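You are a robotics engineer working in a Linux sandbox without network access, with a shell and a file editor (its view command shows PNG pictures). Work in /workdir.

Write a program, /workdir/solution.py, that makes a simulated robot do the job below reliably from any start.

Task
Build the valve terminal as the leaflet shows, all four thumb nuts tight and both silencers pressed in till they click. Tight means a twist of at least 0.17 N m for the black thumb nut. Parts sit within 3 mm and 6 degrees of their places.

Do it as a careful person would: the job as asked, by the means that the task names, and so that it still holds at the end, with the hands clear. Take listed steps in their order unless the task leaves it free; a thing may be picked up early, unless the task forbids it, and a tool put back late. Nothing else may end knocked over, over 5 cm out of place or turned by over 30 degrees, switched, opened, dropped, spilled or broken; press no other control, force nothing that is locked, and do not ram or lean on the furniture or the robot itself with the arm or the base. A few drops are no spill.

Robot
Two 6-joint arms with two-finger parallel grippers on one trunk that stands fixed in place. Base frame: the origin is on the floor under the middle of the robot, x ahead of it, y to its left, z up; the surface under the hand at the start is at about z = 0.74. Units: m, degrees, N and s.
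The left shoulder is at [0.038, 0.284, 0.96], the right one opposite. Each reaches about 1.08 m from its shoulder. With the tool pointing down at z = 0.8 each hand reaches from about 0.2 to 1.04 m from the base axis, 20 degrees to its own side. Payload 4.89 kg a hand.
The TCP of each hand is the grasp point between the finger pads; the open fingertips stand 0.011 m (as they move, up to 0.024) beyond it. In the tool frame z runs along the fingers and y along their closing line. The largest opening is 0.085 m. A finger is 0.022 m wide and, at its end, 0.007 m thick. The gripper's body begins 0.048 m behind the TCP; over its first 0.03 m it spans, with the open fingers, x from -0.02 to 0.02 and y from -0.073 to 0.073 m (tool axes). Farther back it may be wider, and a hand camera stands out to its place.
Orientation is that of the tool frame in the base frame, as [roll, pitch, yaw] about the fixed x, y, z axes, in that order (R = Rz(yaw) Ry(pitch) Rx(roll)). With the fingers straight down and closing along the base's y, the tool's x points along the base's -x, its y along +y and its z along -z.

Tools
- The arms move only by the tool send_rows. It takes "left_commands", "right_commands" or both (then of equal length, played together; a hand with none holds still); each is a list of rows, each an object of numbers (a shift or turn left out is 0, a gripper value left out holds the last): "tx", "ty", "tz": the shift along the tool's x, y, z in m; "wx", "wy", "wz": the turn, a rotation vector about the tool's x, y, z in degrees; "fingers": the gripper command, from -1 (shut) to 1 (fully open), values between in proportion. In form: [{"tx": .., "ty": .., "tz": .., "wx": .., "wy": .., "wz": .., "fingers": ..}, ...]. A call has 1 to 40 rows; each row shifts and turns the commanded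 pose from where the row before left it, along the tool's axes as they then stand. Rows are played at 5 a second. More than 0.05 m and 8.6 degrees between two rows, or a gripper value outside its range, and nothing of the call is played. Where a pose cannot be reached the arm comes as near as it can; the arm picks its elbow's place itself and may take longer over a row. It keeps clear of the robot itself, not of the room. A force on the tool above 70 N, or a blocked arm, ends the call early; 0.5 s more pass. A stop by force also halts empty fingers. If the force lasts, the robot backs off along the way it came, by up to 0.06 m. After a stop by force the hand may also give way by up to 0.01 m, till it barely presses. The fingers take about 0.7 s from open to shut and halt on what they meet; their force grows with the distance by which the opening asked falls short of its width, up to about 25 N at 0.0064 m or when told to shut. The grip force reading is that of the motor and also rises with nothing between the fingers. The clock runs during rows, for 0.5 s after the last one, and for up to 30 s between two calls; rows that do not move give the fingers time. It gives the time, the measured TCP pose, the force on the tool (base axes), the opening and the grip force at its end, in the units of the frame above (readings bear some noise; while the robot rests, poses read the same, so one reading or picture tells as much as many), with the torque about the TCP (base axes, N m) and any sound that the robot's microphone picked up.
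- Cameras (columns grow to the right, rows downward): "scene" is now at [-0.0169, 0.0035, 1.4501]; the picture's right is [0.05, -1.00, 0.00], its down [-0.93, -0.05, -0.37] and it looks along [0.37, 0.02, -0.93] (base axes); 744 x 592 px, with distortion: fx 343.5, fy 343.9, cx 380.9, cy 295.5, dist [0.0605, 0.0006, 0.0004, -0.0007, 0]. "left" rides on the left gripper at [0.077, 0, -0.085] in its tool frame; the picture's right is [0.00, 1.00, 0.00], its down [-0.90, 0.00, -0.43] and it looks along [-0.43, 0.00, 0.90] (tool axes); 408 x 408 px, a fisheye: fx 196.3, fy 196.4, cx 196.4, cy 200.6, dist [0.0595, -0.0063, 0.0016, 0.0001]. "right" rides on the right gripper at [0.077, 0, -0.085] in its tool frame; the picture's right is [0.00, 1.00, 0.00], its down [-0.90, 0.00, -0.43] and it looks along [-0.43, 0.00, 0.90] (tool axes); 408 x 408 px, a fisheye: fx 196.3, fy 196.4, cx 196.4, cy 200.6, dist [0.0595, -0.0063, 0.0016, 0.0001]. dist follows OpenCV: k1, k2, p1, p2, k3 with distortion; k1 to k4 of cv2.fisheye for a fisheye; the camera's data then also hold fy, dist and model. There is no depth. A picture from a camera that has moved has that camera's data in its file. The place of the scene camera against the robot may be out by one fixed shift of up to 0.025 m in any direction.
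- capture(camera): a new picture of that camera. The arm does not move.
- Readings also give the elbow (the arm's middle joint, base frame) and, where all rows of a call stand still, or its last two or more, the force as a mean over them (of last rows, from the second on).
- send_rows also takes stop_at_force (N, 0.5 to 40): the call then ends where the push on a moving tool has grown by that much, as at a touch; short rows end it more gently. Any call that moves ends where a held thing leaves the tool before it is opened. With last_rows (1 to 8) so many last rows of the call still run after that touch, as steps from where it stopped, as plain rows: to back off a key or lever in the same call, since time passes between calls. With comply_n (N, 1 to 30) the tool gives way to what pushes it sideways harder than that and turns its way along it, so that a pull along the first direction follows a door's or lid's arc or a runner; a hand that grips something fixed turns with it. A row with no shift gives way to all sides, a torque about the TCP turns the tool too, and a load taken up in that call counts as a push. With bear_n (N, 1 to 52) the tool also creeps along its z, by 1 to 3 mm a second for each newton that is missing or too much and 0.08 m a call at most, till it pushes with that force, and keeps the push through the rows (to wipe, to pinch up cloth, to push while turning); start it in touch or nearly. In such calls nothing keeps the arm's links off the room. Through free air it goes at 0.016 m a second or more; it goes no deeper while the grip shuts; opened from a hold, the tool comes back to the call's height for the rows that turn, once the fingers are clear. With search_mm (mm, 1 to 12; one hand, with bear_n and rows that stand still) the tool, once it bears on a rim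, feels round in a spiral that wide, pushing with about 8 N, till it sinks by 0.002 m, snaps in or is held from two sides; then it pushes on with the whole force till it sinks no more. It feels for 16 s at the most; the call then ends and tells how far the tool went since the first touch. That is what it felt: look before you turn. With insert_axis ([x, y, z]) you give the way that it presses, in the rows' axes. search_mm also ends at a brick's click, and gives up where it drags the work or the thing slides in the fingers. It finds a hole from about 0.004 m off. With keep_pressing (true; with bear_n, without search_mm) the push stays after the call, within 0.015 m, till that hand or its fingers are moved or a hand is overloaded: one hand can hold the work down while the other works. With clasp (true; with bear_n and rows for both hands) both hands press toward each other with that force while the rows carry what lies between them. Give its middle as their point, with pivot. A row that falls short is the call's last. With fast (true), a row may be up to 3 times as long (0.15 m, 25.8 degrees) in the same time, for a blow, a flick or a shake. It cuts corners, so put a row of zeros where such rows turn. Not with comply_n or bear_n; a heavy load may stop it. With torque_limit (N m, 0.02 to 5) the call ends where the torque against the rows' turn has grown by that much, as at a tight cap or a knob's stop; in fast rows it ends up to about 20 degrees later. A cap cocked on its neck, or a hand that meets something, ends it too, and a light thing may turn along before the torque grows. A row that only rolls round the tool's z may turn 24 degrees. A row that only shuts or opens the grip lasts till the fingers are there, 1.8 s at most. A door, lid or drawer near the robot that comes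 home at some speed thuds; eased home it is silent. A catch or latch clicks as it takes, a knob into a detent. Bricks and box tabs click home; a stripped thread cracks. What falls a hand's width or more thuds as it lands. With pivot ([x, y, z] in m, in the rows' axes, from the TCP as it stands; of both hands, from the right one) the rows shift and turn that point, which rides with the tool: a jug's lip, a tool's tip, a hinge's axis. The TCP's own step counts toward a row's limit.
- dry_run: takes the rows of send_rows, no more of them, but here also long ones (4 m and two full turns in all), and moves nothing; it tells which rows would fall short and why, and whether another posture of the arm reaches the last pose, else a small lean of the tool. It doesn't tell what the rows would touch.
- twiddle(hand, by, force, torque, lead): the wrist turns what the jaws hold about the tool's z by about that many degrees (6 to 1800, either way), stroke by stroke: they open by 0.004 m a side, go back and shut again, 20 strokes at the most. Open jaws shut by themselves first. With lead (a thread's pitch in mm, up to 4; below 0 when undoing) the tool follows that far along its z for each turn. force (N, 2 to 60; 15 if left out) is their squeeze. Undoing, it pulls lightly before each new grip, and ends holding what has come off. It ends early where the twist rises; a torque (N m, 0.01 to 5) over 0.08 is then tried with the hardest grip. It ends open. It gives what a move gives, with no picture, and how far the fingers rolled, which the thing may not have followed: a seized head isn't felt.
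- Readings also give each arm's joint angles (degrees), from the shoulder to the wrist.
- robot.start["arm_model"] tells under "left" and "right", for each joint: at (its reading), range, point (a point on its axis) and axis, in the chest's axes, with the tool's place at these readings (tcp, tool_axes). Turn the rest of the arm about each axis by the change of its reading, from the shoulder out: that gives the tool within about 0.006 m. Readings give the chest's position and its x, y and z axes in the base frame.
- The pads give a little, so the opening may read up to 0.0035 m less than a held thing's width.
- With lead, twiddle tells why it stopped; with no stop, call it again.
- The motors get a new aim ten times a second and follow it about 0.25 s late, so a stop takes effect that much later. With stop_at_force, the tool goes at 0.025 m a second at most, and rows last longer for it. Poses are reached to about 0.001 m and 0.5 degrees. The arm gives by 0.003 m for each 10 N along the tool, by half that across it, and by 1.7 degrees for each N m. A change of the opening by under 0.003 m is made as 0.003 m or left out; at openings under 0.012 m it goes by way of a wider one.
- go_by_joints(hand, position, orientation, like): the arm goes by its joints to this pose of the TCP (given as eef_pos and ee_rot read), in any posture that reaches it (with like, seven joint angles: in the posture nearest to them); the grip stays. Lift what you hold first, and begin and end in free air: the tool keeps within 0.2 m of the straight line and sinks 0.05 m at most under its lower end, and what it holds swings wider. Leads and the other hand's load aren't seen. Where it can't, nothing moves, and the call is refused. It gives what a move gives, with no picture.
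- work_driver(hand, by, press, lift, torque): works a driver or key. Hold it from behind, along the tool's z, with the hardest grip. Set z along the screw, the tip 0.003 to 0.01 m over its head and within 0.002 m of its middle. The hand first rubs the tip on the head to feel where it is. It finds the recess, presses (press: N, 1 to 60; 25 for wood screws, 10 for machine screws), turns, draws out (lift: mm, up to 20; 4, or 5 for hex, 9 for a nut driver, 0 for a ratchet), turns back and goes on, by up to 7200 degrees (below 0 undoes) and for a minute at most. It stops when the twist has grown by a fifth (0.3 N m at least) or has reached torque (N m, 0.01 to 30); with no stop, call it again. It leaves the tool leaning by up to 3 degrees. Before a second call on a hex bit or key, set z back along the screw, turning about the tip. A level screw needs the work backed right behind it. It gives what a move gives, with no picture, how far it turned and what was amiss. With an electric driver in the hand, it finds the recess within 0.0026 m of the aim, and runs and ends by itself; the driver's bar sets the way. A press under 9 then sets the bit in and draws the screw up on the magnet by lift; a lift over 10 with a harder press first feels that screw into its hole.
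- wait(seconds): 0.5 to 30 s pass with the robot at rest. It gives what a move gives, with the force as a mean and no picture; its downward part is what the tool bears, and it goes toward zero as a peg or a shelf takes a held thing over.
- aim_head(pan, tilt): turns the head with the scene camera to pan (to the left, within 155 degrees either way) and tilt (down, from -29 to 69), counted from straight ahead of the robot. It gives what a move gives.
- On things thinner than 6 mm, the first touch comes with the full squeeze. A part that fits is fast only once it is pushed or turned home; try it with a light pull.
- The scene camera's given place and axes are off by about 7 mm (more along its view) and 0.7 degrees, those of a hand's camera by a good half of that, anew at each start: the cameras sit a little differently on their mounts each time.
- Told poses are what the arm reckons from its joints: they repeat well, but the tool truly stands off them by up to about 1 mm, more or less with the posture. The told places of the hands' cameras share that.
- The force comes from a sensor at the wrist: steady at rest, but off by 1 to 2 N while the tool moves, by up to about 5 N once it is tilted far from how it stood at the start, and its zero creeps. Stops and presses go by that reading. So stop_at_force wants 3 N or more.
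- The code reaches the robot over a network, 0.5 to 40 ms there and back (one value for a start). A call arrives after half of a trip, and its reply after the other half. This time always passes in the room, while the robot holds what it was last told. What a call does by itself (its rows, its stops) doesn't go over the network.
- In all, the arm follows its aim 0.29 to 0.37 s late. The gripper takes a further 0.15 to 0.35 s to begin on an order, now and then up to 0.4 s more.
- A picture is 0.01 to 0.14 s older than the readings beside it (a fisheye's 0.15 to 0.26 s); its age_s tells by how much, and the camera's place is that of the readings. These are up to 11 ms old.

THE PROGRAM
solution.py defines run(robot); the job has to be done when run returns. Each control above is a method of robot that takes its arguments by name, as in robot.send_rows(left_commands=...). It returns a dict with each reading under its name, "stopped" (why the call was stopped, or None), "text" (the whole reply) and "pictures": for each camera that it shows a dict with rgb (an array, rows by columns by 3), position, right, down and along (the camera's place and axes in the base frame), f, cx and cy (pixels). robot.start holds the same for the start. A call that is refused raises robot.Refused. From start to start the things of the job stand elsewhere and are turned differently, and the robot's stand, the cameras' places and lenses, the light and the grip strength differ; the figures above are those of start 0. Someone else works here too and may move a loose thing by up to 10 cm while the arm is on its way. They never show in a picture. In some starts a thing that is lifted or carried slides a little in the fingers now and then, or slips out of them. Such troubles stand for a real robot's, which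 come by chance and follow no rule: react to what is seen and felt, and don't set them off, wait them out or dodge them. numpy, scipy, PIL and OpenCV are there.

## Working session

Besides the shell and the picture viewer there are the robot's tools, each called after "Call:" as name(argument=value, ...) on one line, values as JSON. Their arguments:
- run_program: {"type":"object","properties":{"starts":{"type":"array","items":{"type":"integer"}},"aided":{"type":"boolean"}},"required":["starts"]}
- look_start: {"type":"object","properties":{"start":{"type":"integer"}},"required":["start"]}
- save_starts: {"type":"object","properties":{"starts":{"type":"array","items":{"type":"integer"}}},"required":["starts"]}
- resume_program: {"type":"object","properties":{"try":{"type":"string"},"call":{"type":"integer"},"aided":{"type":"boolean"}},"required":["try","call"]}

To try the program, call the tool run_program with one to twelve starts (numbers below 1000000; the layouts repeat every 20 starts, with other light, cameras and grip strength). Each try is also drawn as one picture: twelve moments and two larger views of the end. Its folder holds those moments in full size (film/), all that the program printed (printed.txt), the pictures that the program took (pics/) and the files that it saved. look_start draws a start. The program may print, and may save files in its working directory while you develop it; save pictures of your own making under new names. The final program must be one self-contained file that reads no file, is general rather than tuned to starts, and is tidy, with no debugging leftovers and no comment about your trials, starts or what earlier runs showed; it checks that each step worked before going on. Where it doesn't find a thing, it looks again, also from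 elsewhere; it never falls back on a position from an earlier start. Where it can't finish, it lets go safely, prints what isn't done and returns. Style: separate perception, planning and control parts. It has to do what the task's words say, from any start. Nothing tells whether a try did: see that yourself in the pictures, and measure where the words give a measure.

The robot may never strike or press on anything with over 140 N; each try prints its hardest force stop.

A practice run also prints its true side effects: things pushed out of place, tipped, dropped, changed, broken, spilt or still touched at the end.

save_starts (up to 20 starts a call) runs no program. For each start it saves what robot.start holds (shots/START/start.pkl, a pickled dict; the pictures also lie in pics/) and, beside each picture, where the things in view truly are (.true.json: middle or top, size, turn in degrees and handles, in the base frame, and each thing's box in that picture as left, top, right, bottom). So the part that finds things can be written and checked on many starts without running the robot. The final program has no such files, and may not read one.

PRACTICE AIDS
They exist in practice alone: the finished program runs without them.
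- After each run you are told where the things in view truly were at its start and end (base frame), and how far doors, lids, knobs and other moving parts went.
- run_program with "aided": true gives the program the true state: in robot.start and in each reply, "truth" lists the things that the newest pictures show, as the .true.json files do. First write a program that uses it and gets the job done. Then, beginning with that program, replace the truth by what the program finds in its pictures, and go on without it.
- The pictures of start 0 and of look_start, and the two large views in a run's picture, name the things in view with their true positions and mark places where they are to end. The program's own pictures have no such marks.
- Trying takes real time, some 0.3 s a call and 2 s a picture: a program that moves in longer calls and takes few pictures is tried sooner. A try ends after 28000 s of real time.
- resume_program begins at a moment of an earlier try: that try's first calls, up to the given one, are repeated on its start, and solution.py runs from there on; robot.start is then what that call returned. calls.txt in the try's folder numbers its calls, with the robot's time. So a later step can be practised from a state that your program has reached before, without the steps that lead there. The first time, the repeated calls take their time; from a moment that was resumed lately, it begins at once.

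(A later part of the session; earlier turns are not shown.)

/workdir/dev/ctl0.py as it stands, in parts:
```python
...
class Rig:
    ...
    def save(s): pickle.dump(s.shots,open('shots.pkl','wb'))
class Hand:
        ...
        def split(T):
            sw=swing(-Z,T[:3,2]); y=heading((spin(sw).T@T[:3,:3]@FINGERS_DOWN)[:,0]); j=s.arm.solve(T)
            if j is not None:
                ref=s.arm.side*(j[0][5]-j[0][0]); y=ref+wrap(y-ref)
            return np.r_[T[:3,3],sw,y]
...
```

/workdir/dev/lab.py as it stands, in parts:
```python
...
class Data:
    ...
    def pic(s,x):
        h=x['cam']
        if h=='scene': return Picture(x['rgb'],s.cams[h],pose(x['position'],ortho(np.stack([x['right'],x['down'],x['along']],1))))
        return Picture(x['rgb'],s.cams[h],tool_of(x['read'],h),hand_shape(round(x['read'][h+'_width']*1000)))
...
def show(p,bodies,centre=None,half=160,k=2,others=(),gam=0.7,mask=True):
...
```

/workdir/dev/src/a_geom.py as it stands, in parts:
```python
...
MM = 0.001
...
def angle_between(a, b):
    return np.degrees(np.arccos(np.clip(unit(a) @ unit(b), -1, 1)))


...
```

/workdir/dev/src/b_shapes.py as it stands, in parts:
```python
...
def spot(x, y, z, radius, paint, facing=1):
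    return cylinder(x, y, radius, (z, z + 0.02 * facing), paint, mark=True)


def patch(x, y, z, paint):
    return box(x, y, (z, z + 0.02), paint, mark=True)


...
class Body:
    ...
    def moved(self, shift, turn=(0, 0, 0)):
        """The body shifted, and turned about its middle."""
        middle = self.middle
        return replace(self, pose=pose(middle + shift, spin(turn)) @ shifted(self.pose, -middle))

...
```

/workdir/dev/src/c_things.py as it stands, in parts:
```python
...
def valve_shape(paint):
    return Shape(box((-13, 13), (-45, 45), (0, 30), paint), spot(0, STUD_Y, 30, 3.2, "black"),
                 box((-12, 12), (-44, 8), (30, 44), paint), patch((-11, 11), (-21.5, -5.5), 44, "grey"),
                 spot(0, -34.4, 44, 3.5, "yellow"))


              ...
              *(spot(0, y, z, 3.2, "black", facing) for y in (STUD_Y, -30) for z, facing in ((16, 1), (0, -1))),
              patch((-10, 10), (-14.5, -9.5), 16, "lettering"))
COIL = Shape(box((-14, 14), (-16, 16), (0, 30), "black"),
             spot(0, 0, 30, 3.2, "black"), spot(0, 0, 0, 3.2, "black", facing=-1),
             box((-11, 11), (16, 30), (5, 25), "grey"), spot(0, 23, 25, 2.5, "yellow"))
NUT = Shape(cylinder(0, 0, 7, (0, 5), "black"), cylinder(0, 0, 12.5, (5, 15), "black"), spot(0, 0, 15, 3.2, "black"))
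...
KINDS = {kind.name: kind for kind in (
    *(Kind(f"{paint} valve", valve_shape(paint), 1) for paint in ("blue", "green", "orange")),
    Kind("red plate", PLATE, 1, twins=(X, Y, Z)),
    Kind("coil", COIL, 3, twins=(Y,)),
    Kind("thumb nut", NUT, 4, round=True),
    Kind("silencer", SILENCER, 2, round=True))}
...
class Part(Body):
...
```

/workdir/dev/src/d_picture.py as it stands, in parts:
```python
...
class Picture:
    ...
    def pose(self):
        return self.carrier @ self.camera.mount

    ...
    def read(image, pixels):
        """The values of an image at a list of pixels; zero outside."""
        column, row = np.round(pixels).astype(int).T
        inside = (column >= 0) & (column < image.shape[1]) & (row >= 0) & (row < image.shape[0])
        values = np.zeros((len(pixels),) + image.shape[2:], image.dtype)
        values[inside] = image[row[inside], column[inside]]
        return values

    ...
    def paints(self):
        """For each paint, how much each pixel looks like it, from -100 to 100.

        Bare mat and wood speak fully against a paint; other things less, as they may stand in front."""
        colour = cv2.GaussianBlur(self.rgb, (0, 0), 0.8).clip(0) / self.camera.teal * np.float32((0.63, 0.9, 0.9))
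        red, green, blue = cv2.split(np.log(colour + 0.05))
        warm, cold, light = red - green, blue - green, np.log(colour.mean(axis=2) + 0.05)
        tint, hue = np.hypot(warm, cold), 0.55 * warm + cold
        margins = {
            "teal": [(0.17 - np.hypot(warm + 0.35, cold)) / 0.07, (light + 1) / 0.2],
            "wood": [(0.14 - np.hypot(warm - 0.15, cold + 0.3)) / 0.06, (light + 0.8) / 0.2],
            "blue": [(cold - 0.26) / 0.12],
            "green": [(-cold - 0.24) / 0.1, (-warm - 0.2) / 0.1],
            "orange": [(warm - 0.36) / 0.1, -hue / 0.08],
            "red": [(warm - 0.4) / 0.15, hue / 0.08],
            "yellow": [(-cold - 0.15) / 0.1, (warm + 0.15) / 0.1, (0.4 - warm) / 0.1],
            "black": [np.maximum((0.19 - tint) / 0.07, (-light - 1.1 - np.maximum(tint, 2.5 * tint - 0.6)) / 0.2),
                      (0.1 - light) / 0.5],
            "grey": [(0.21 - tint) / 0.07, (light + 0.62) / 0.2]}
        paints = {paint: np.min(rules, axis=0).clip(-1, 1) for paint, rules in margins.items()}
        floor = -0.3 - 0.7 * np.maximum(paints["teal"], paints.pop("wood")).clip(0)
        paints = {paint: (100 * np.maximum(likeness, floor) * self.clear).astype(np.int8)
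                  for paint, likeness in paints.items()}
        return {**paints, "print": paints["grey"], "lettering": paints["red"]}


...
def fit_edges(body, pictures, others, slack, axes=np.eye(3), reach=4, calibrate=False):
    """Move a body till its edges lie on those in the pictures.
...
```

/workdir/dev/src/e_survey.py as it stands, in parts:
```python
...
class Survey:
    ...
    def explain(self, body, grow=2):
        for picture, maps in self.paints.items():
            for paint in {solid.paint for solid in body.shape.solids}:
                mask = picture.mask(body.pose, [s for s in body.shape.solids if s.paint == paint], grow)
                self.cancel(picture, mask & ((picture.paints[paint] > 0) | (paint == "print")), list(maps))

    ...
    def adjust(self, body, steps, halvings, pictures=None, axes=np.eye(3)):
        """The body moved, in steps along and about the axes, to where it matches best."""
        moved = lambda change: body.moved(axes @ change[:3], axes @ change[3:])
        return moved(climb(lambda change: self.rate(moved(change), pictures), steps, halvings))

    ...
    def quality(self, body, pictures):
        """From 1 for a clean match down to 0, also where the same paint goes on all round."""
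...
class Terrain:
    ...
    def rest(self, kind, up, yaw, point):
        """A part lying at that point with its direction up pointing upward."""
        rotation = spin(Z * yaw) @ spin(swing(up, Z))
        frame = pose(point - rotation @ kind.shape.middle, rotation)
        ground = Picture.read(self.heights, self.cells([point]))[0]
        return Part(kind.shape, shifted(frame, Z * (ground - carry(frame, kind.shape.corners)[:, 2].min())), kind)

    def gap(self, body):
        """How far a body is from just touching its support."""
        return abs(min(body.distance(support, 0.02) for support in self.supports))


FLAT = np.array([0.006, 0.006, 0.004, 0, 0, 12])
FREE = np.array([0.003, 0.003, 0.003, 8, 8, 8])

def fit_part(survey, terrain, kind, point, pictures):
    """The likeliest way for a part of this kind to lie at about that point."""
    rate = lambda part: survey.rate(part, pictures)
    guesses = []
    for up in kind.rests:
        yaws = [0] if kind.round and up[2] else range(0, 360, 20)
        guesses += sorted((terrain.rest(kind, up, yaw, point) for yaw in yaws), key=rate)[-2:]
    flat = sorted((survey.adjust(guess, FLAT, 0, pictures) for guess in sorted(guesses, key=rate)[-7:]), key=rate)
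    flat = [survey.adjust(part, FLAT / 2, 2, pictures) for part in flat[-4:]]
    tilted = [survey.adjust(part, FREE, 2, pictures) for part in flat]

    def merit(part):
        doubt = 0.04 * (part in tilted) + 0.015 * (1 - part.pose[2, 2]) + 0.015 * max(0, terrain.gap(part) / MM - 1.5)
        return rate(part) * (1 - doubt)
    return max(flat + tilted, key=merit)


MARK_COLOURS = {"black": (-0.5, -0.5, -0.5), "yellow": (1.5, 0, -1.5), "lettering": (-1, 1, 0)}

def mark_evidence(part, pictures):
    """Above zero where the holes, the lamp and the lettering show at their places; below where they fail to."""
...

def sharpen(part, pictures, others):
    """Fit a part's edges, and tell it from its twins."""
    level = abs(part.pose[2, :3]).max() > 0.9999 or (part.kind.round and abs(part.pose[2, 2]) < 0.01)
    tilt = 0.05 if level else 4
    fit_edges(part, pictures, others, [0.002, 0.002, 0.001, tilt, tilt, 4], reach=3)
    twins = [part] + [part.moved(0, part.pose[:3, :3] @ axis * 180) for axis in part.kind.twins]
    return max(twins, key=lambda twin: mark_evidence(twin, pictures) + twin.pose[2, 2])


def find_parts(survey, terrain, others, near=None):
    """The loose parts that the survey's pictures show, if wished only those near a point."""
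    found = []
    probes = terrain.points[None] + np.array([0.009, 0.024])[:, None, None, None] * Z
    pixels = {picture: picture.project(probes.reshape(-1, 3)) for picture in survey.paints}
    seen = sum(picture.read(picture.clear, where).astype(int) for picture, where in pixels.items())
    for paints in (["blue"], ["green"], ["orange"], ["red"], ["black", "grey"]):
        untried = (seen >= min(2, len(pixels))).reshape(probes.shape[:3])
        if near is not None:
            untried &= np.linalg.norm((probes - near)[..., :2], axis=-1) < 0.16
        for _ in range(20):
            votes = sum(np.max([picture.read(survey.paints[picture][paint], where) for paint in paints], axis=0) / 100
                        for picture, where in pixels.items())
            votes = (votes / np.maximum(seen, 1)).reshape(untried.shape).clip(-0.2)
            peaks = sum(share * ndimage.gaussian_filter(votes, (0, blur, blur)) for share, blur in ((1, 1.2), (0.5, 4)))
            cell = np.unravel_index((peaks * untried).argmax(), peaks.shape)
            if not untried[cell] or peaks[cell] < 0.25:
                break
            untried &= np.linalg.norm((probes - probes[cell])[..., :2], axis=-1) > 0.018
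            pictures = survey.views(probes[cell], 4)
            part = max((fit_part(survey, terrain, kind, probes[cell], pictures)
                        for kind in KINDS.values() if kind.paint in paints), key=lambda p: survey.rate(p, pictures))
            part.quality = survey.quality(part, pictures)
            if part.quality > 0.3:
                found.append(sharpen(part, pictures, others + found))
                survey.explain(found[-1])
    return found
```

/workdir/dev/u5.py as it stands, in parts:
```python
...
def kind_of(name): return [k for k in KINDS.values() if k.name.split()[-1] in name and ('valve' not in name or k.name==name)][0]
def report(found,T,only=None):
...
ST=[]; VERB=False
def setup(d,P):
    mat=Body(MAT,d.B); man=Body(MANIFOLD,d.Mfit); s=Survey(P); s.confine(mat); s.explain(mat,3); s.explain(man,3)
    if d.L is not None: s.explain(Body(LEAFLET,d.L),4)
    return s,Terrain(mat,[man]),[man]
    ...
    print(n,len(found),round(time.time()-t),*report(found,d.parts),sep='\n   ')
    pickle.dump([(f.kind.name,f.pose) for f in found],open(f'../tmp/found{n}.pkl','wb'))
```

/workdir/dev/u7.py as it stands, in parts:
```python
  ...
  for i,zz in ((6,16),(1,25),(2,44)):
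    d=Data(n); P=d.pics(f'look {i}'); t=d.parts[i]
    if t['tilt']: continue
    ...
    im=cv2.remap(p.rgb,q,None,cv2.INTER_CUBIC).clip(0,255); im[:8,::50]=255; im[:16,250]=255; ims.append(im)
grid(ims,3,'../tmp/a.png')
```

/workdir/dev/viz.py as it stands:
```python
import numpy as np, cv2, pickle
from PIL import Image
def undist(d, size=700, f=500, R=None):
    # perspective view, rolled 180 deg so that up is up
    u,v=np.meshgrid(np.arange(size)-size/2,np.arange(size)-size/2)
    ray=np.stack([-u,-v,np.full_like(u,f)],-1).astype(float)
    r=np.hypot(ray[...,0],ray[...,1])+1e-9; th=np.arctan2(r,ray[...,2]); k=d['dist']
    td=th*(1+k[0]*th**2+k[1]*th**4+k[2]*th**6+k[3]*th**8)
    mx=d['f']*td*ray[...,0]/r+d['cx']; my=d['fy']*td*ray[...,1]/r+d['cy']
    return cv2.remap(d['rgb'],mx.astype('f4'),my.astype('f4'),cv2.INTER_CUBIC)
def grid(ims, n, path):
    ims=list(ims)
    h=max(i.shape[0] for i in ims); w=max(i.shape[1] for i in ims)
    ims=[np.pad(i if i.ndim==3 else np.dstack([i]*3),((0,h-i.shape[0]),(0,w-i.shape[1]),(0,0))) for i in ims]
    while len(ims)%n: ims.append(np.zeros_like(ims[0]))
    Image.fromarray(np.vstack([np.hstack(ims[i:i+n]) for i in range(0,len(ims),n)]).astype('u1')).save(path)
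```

View /workdir/tmp/a.png

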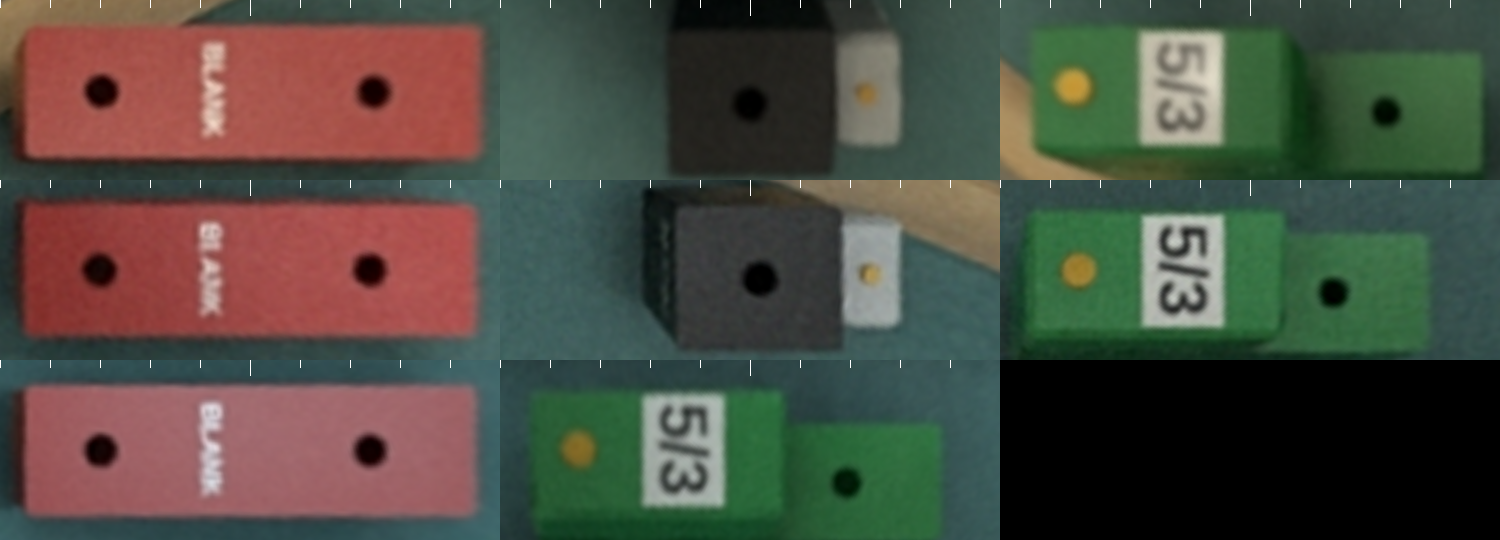

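```bash
cd /workdir/dev; python - <<'EOF'
s=open('src/c_things.py').read()
s=s.replace('patch((-10, 10), (-14.5, -9.5), 16, "lettering")','patch((-9.5, 9.5), (-10, -6), 16, "lettering")').replace('spot(0, 23, 25, 2.5, "yellow")','spot(0, 23.5, 25.5, 2.2, "yellow")').replace('spot(0, -34.4, 44, 3.5, "yellow")','spot(0, -34.4, 44.5, 3.5, "yellow")')
open('src/c_things.py','w').write(s)
s=open('src/d_picture.py').read()
s=s.replace('''"red": [(warm - 0.4) / 0.15, hue / 0.08]''','''"red": [(warm - 0.3) / 0.12, hue / 0.08]''')
s=s.replace('''"green": [(-cold - 0.24) / 0.1, (-warm - 0.2) / 0.1]''','''"green": [(-cold - 0.21) / 0.09, (-warm - 0.18) / 0.1]''')
s=s.replace('''        floor = -0.3''','''        paints["black"] = cv2.dilate(paints["black"], np.ones((3, 3), np.uint8))
        floor = -0.3''')
open('src/d_picture.py','w').write(s)
s=open('src/e_survey.py').read()
a=s.index('def fit_part'); b=s.index('MARK_COLOURS')
s=s[:a]+'''def likely_poses(survey, terrain, kind, point, pictures):
    """Ways for a part of this kind to lie at about that point, flat and tilted."""
    rate = lambda part: survey.rate(part, pictures)
    guesses = []
    for up in kind.rests:
        yaws = [0] if kind.round and up[2] else range(0, 360, 20)
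        guesses += sorted((terrain.rest(kind, up, yaw, point) for yaw in yaws), key=rate)[-2:]
    flat = sorted((survey.adjust(guess, FLAT, 0, pictures) for guess in guesses), key=rate)
    flat = [survey.adjust(part, FLAT / 2, 2, pictures) for part in flat[-4:]]
    return flat + [survey.adjust(part, FREE, 2, pictures) for part in flat]


'''+s[b:]
a=s.index('def sharpen'); b=s.index('def find_parts')
s=s[:a]+'''def is_level(part):
    """Whether a part lies as it would on a flat surface."""
    up = part.pose[2, :3]
    return abs(up).max() > 0.9999 or (part.kind.round and abs(up[2]) < 0.015)


def best_pose(survey, terrain, candidates, pictures, others):
    """The candidate that agrees best with paint, edges and support, told from its twins."""
    most = max(1, max(survey.rate(part, pictures) for part in candidates))
    merits = {}
    for part in candidates:
        if survey.rate(part, pictures) >= 0.6 * most:
            tilt = 0.05 if is_level(part) else 8
            agreement = fit_edges(part, pictures, others, [0.003, 0.003, 0.002, tilt, tilt, 6], reach=3)
            doubt = 0.08 * (not is_level(part)) + 0.02 * (1 - part.pose[2, 2])
            merits[part] = (survey.rate(part, pictures) / most + agreement - doubt
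                            - 0.04 * max(0, terrain.gap(part) / MM - 1.5))
            if VERB: print('      ',part.kind.name,'tilt %.0f rate %.2f agree %.2f gap %.1f merit %.2f'%(angle_between(part.pose[:3,2],Z),survey.rate(part,pictures)/most,agreement,terrain.gap(part)/MM,merits[part]))
    part = max(merits or candidates, key=lambda part: merits.get(part, 0))
    part.quality = survey.quality(part, pictures)
    twins = [part] + [part.moved(0, part.pose[:3, :3] @ axis * 180) for axis in part.kind.twins]
    return max(twins, key=lambda twin: mark_evidence(twin, pictures) + twin.pose[2, 2])


'''+s[b:]
a=s.index('            part = max((fit_part'); b=s.index('    return found')
s=s[:a]+'''            candidates = [part for kind in KINDS.values() if kind.paint in paints
                          for part in likely_poses(survey, terrain, kind, probes[cell], pictures)]
            part = best_pose(survey, terrain, candidates, pictures, others + found)
            if part.quality > 0.3:
                found.append(part)
                survey.explain(part)
'''+s[b:]
open('src/e_survey.py','w').write(s)
EOF
cat > u8.py <<'EOF'
exec(open('u5.py').read())
for a in sys.argv[1:]:
    n=int(a.split(':')[0]); d=Data(n); t0=time.time(); print(n); VERB=':' in a
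    for i,t in enumerate(d.parts):
        if VERB and i!=int(a.split(':')[1]): continue
        X_=[x for x in d.S if x['tag']==f'look {i}']
        if len(X_)<2: continue
        T=[q for q in X_[1]['truth'] if q['name'] in [z['name'] for z in d.parts]]
        if t['centre'] not in [q['centre'] for q in T]: print('  moved',i); continue
        P=[d.pic(x) for x in X_]; s,ter,oth=setup(d,P); k=kind_of(t['name']); c=np.array(t['centre'])
        for nm,po in pickle.load(open(f'../tmp/found{n}.pkl','rb')):
            b=Part(KINDS[nm].shape,po,KINDS[nm])
            if np.linalg.norm(b.middle-c)>0.025: s.explain(b); oth.append(b)
        f=best_pose(s,ter,likely_poses(s,ter,k,c+np.array([.003,-.003,0]),P),P,oth)
        for l in report([f],T,c): print('  ',i,l)
        if VERB: grid([show(p,[f],half=70,k=4,mask=False) for p in P],2,'../tmp/a.png')
    print('   time',round(time.time()-t0))
import collections
for k in KINDS:
    v=np.array([r[1:] for r in ST if r[0]==k])
    if len(v) and not VERB: print(k.ljust(13),len(v),'med',np.median(v,0),'mad',np.median(abs(v-np.median(v,0)),0))
EOF
(python u5.py 0 3 6 10 12 15 > ../tmp/o1.txt 2>&1 &  python u5.py 4 9 11 14 18 19 > ../tmp/o2.txt 2>&1; wait); cat ../tmp/o1.txt ../tmp/o2.txt | grep -v "^   [0-9]*$"
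```

```text
0
3
   BAD green valve e [-0.1 -0.4 -3.8] tilt 180/0 yaw 177.0 q 0.60
   MISS black thumb nut [0.451, -0.33, 0.752] tilt 55
6
   BAD ck thumb nut e [-1.9 -1.   0.8] tilt 91/55 yaw 0.0 q 0.63
10
   BAD blue valve e [ 0.6 -0.4 -1.4] tilt 180/0 yaw -0.2 q 0.62
   MISS solenoid coil [0.658, 0.313, 0.767] tilt 0
   MISS solenoid coil [0.827, 0.114, 0.767] tilt 0
   MISS solenoid coil [0.572, 0.339, 0.767] tilt 0
   MISS black thumb nut [0.535, -0.252, 0.759] tilt 0
   MISS black thumb nut [0.842, -0.357, 0.759] tilt 0
   MISS black thumb nut [0.556, -0.161, 0.759] tilt 0
   MISS black thumb nut [0.785, -0.316, 0.759] tilt 0
   MISS white silencer [0.613, -0.068, 0.779] tilt 0
   MISS white silencer [0.855, -0.183, 0.767] tilt 0
   EXTRA coil [ 1.042 -0.225  0.76 ] q 0.33
12
   BAD olenoid coil e [0.2 0.9 0.2] tilt 180/90 yaw 0.0 q 0.54
   ok  ck thumb nut e [0.7 0.4 1.5] tilt 0/0 yaw 0.0 q 0.37
   MISS black thumb nut [0.259, -0.387, 0.759] tilt 0
   MISS black thumb nut [0.24, -0.17, 0.759] tilt 0
15
   BAD olenoid coil e [-9.2 -1.7 -4.9] tilt 107/23 yaw -2.6 q 0.49
   BAD anking plate e [-0.2  1.4  3.5] tilt 90/0 yaw 0.7 q 0.85
4
   BAD ck thumb nut e [ 1.8  0.9 -2.8] tilt 14/32 yaw 0.0 q 0.56
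   ok  ck thumb nut e [-1.2 -0.9 -1.6] tilt 0/0 yaw 0.0 q 0.43
   MISS black thumb nut [0.394, 0.031, 0.759] tilt 0
9
   BAD olenoid coil e [-0.9  0.5  0.9] tilt 90/0 yaw -78.6 q 0.34
11
   MISS solenoid coil [0.553, 0.141, 0.767] tilt 0
   MISS solenoid coil [0.642, 0.501, 0.767] tilt 0
   MISS solenoid coil [0.467, 0.129, 0.767] tilt 0
   MISS black thumb nut [0.704, -0.131, 0.759] tilt 0
   MISS black thumb nut [0.756, -0.254, 0.752] tilt 90
   MISS black thumb nut [0.728, -0.195, 0.759] tilt 0
   MISS black thumb nut [0.442, -0.226, 0.759] tilt 0
   MISS white silencer [0.459, -0.115, 0.779] tilt 0
   MISS white silencer [0.583, -0.131, 0.779] tilt 0
   EXTRA coil [1.001 0.308 0.763] q 0.45
   EXTRA coil [0.983 0.087 0.765] q 0.31
14
   ok  ck thumb nut e [-0.3 -1.1 -0.7] tilt 0/0 yaw 0.0 q 0.47
18
   BAD ck thumb nut e [-1.5 -0.1 -1. ] tilt 90/54 yaw 0.0 q 0.60
19
   MISS solenoid coil [0.662, 0.04, 0.767] tilt 0
   BAD green valve e [-2.6 -1.5  0.6] tilt 0/0 yaw 0.4 q 0.68
   MISS solenoid coil [0.616, 0.365, 0.767] tilt 0
   MISS solenoid coil [0.723, 0.368, 0.767] tilt 0
   BAD anking plate e [0.3 1.3 0.8] tilt 59/0 yaw 1.4 q 0.72
   MISS black thumb nut [0.9, -0.296, 0.759] tilt 0
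   MISS black thumb nut [0.601, -0.33, 0.759] tilt 0
   MISS black thumb nut [0.761, -0.394, 0.759] tilt 0
   MISS black thumb nut [0.668, -0.337, 0.759] tilt 0
   MISS white silencer [0.597, -0.17, 0.779] tilt 0
   MISS white silencer [0.754, -0.295, 0.779] tilt 0
```

```bash
cd /workdir/dev; (python u8.py 0 3 6 10 12 15 > ../tmp/o1.txt 2>&1 &  python u8.py 4 9 11 14 18 19 > ../tmp/o2.txt 2>&1; wait); cat ../tmp/o1.txt ../tmp/o2.txt
```

```text
0
   3 BAD olenoid coil e [-0.2 -0.2  0.3] tilt 90/0 yaw 110.2 q 0.83
  moved 6
   time 13
3
   7 BAD ck thumb nut e [-0.4  0.3 -3. ] tilt 0/55 yaw 0.0 q 0.57
   time 14
6
   10 BAD ck thumb nut e [ 0.1 -0.4 -5.1] tilt 0/55 yaw 0.0 q 0.55
   time 19
10
  moved 0
   time 11
12
  moved 4
   time 15
15
   9 BAD ck thumb nut e [ 0.1 -0.  -1.4] tilt 11/28 yaw 0.0 q 0.79
   time 20
blue valve    5 med [-0.161  0.413  0.262  0.005  0.     0.837] mad [0.434 0.361 0.375 0.005 0.078 0.018]
green valve   6 med [0.293 0.277 0.691 0.004 0.107 0.87 ] mad [0.339 0.325 0.272 0.006 0.088 0.004]
orange valve  5 med [-0.051 -0.061  0.902  0.01  -0.388  0.837] mad [0.454 0.145 0.124 0.002 0.142 0.01 ]
red plate     5 med [ 0.076  0.023  0.79   0.379 -0.497  0.864] mad [0.292 0.279 0.377 0.372 0.013 0.021]
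coil          18 med [ 0.066  0.019  0.331  0.006 -0.142  0.799] mad [0.335 0.26  0.253 0.007 0.182 0.028]
thumb nut     21 med [-0.069  0.17   0.619  0.001  0.     0.748] mad [0.197 0.301 0.276 0.    0.    0.048]
silencer      12 med [0.006 0.114 1.009 0.002 0.    0.892] mad [0.321 0.183 0.249 0.001 0.    0.044]
4
   7 BAD ck thumb nut e [-0.  -0.  -3.7] tilt 0/32 yaw 0.0 q 0.76
   9 ok  ck thumb nut e [-0.2  0.5  1.2] tilt 0/0 yaw 0.0 q 0.16
   time 15
9
   3 ok  olenoid coil e [-0.4 -0.2  1.7] tilt 1/0 yaw 0.4 q 0.42
   9 BAD ck thumb nut e [ 0.1 -0.7  0.7] tilt 18/27 yaw 0.0 q 0.77
   time 15
11
   8 BAD ck thumb nut e [-1.   0.8  4.4] tilt 70/90 yaw 0.0 q 0.74
   time 16
14
   time 17
18
   time 20
19
   time 14
blue valve    6 med [-0.152  0.414  0.518  0.007  0.137  0.876] mad [0.388 0.114 0.235 0.003 0.229 0.021]
green valve   6 med [ 0.822  0.356  0.805  0.01  -0.354  0.879] mad [0.225 0.252 0.142 0.006 0.098 0.015]
orange valve  6 med [-0.27   0.319  0.745  0.005  0.117  0.804] mad [0.551 0.082 0.221 0.006 0.599 0.036]
red plate     6 med [-0.022  0.205  0.775  0.005 -0.254  0.887] mad [0.185 0.298 0.452 0.004 0.273 0.007]
coil          18 med [-0.073  0.479  0.586  0.004  0.232  0.781] mad [0.298 0.32  0.395 0.002 0.232 0.072]
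thumb nut     24 med [-0.142  0.065  0.749  0.001  0.     0.755] mad [0.286 0.549 0.629 0.    0.    0.039]
silencer      12 med [0.055 0.082 0.984 0.003 0.    0.911] mad [0.375 0.256 0.481 0.002 0.    0.036]
```

```bash
cd /workdir/dev; i=0; for a in 3:7 6:10 4:7 11:8 15:9 9:3; do python u8.py $a | grep -v time; cp ../tmp/a.png ../tmp/a$i.png; i=$((i+1)); done; python -c "
from viz import *
grid([np.array(Image.open(f'../tmp/a{i}.png'))[100:460] for i in range(6)],2,'../tmp/a.png'); im=Image.open('../tmp/a.png'); im.resize((im.width*3//4,im.height*3//4)).save('../tmp/a.png')"
```

```text
3
       thumb nut tilt 90 rate 0.98 agree 0.24 gap 0.5 merit 1.20
       thumb nut tilt 90 rate 0.95 agree 0.24 gap 3.2 merit 1.10
       thumb nut tilt 180 rate 0.96 agree 0.31 gap 2.6 merit 1.19
       thumb nut tilt 0 rate 0.96 agree 0.38 gap 2.7 merit 1.29
       thumb nut tilt 97 rate 0.98 agree 0.22 gap 1.2 merit 1.10
       thumb nut tilt 94 rate 0.96 agree 0.23 gap 3.0 merit 1.03
       thumb nut tilt 176 rate 0.97 agree 0.30 gap 2.8 merit 1.10
       thumb nut tilt 9 rate 0.96 agree 0.38 gap 2.6 merit 1.22
   7 BAD ck thumb nut e [-0.4  0.3 -3. ] tilt 0/55 yaw 0.0 q 0.57
6
       thumb nut tilt 180 rate 0.89 agree 0.32 gap 3.6 merit 1.09
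       thumb nut tilt 0 rate 0.89 agree 0.35 gap 3.7 merit 1.16
       thumb nut tilt 90 rate 0.90 agree 0.34 gap 4.0 merit 1.12
       thumb nut tilt 90 rate 0.96 agree 0.29 gap 5.0 merit 1.08
       thumb nut tilt 166 rate 0.93 agree 0.32 gap 4.2 merit 1.02
       thumb nut tilt 9 rate 0.91 agree 0.30 gap 3.8 merit 1.04
       thumb nut tilt 105 rate 0.98 agree 0.34 gap 6.0 merit 1.03
       thumb nut tilt 95 rate 0.98 agree 0.35 gap 7.1 merit 1.01
   10 BAD ck thumb nut e [ 0.1 -0.4 -5.1] tilt 0/55 yaw 0.0 q 0.55
4
       thumb nut tilt 180 rate 0.99 agree 0.34 gap 2.2 merit 1.27
       thumb nut tilt 90 rate 0.92 agree 0.38 gap 1.5 merit 1.28
       thumb nut tilt 90 rate 0.94 agree 0.37 gap 0.8 merit 1.29
       thumb nut tilt 0 rate 0.99 agree 0.43 gap 2.5 merit 1.38
       thumb nut tilt 170 rate 1.00 agree 0.43 gap 2.0 merit 1.29
       thumb nut tilt 101 rate 0.95 agree 0.35 gap 1.1 merit 1.19
       thumb nut tilt 101 rate 0.95 agree 0.30 gap 1.2 merit 1.15
       thumb nut tilt 0 rate 0.99 agree 0.43 gap 2.5 merit 1.38
   7 BAD ck thumb nut e [-0.  -0.  -3.7] tilt 0/32 yaw 0.0 q 0.76
11
       thumb nut tilt 180 rate 0.95 agree 0.30 gap 2.5 merit 1.17
       thumb nut tilt 90 rate 0.93 agree 0.28 gap 1.3 merit 1.19
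       thumb nut tilt 90 rate 0.92 agree 0.31 gap 1.5 merit 1.21
       thumb nut tilt 0 rate 0.95 agree 0.32 gap 2.6 merit 1.23
       thumb nut tilt 180 rate 0.95 agree 0.30 gap 2.5 merit 1.17
       thumb nut tilt 82 rate 0.97 agree 0.32 gap 0.4 merit 1.20
       thumb nut tilt 70 rate 1.01 agree 0.41 gap 2.4 merit 1.28
       thumb nut tilt 13 rate 0.97 agree 0.39 gap 2.8 merit 1.22
   8 BAD ck thumb nut e [-1.   0.8  4.4] tilt 70/90 yaw 0.0 q 0.74
15
       thumb nut tilt 180 rate 0.99 agree 0.31 gap 0.5 merit 1.25
       thumb nut tilt 0 rate 0.99 agree 0.36 gap 0.9 merit 1.35
       thumb nut tilt 90 rate 0.86 agree 0.37 gap 0.3 merit 1.21
       thumb nut tilt 90 rate 0.85 agree 0.42 gap 0.3 merit 1.25
       thumb nut tilt 180 rate 0.99 agree 0.31 gap 0.5 merit 1.25
       thumb nut tilt 11 rate 1.00 agree 0.48 gap 1.0 merit 1.40
       thumb nut tilt 84 rate 0.87 agree 0.40 gap 1.1 merit 1.17
       thumb nut tilt 84 rate 0.86 agree 0.39 gap 1.4 merit 1.15
   9 BAD ck thumb nut e [ 0.1 -0.  -1.4] tilt 11/28 yaw 0.0 q 0.79
9
       coil tilt 180 rate 0.99 agree 0.59 gap 1.7 merit 1.53
       coil tilt 180 rate 0.99 agree 0.59 gap 1.7 merit 1.53
       coil tilt 90 rate 0.96 agree 0.37 gap 2.0 merit 1.29
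       coil tilt 90 rate 0.96 agree 0.37 gap 2.0 merit 1.29
       coil tilt 179 rate 0.99 agree 0.59 gap 1.5 merit 1.53
       coil tilt 179 rate 0.99 agree 0.59 gap 1.5 merit 1.53
       coil tilt 94 rate 0.96 agree 0.37 gap 0.8 merit 1.23
       coil tilt 87 rate 0.96 agree 0.37 gap 0.8 merit 1.23
   3 ok  olenoid coil e [-0.4 -0.2  1.7] tilt 1/0 yaw 0.4 q 0.42
```

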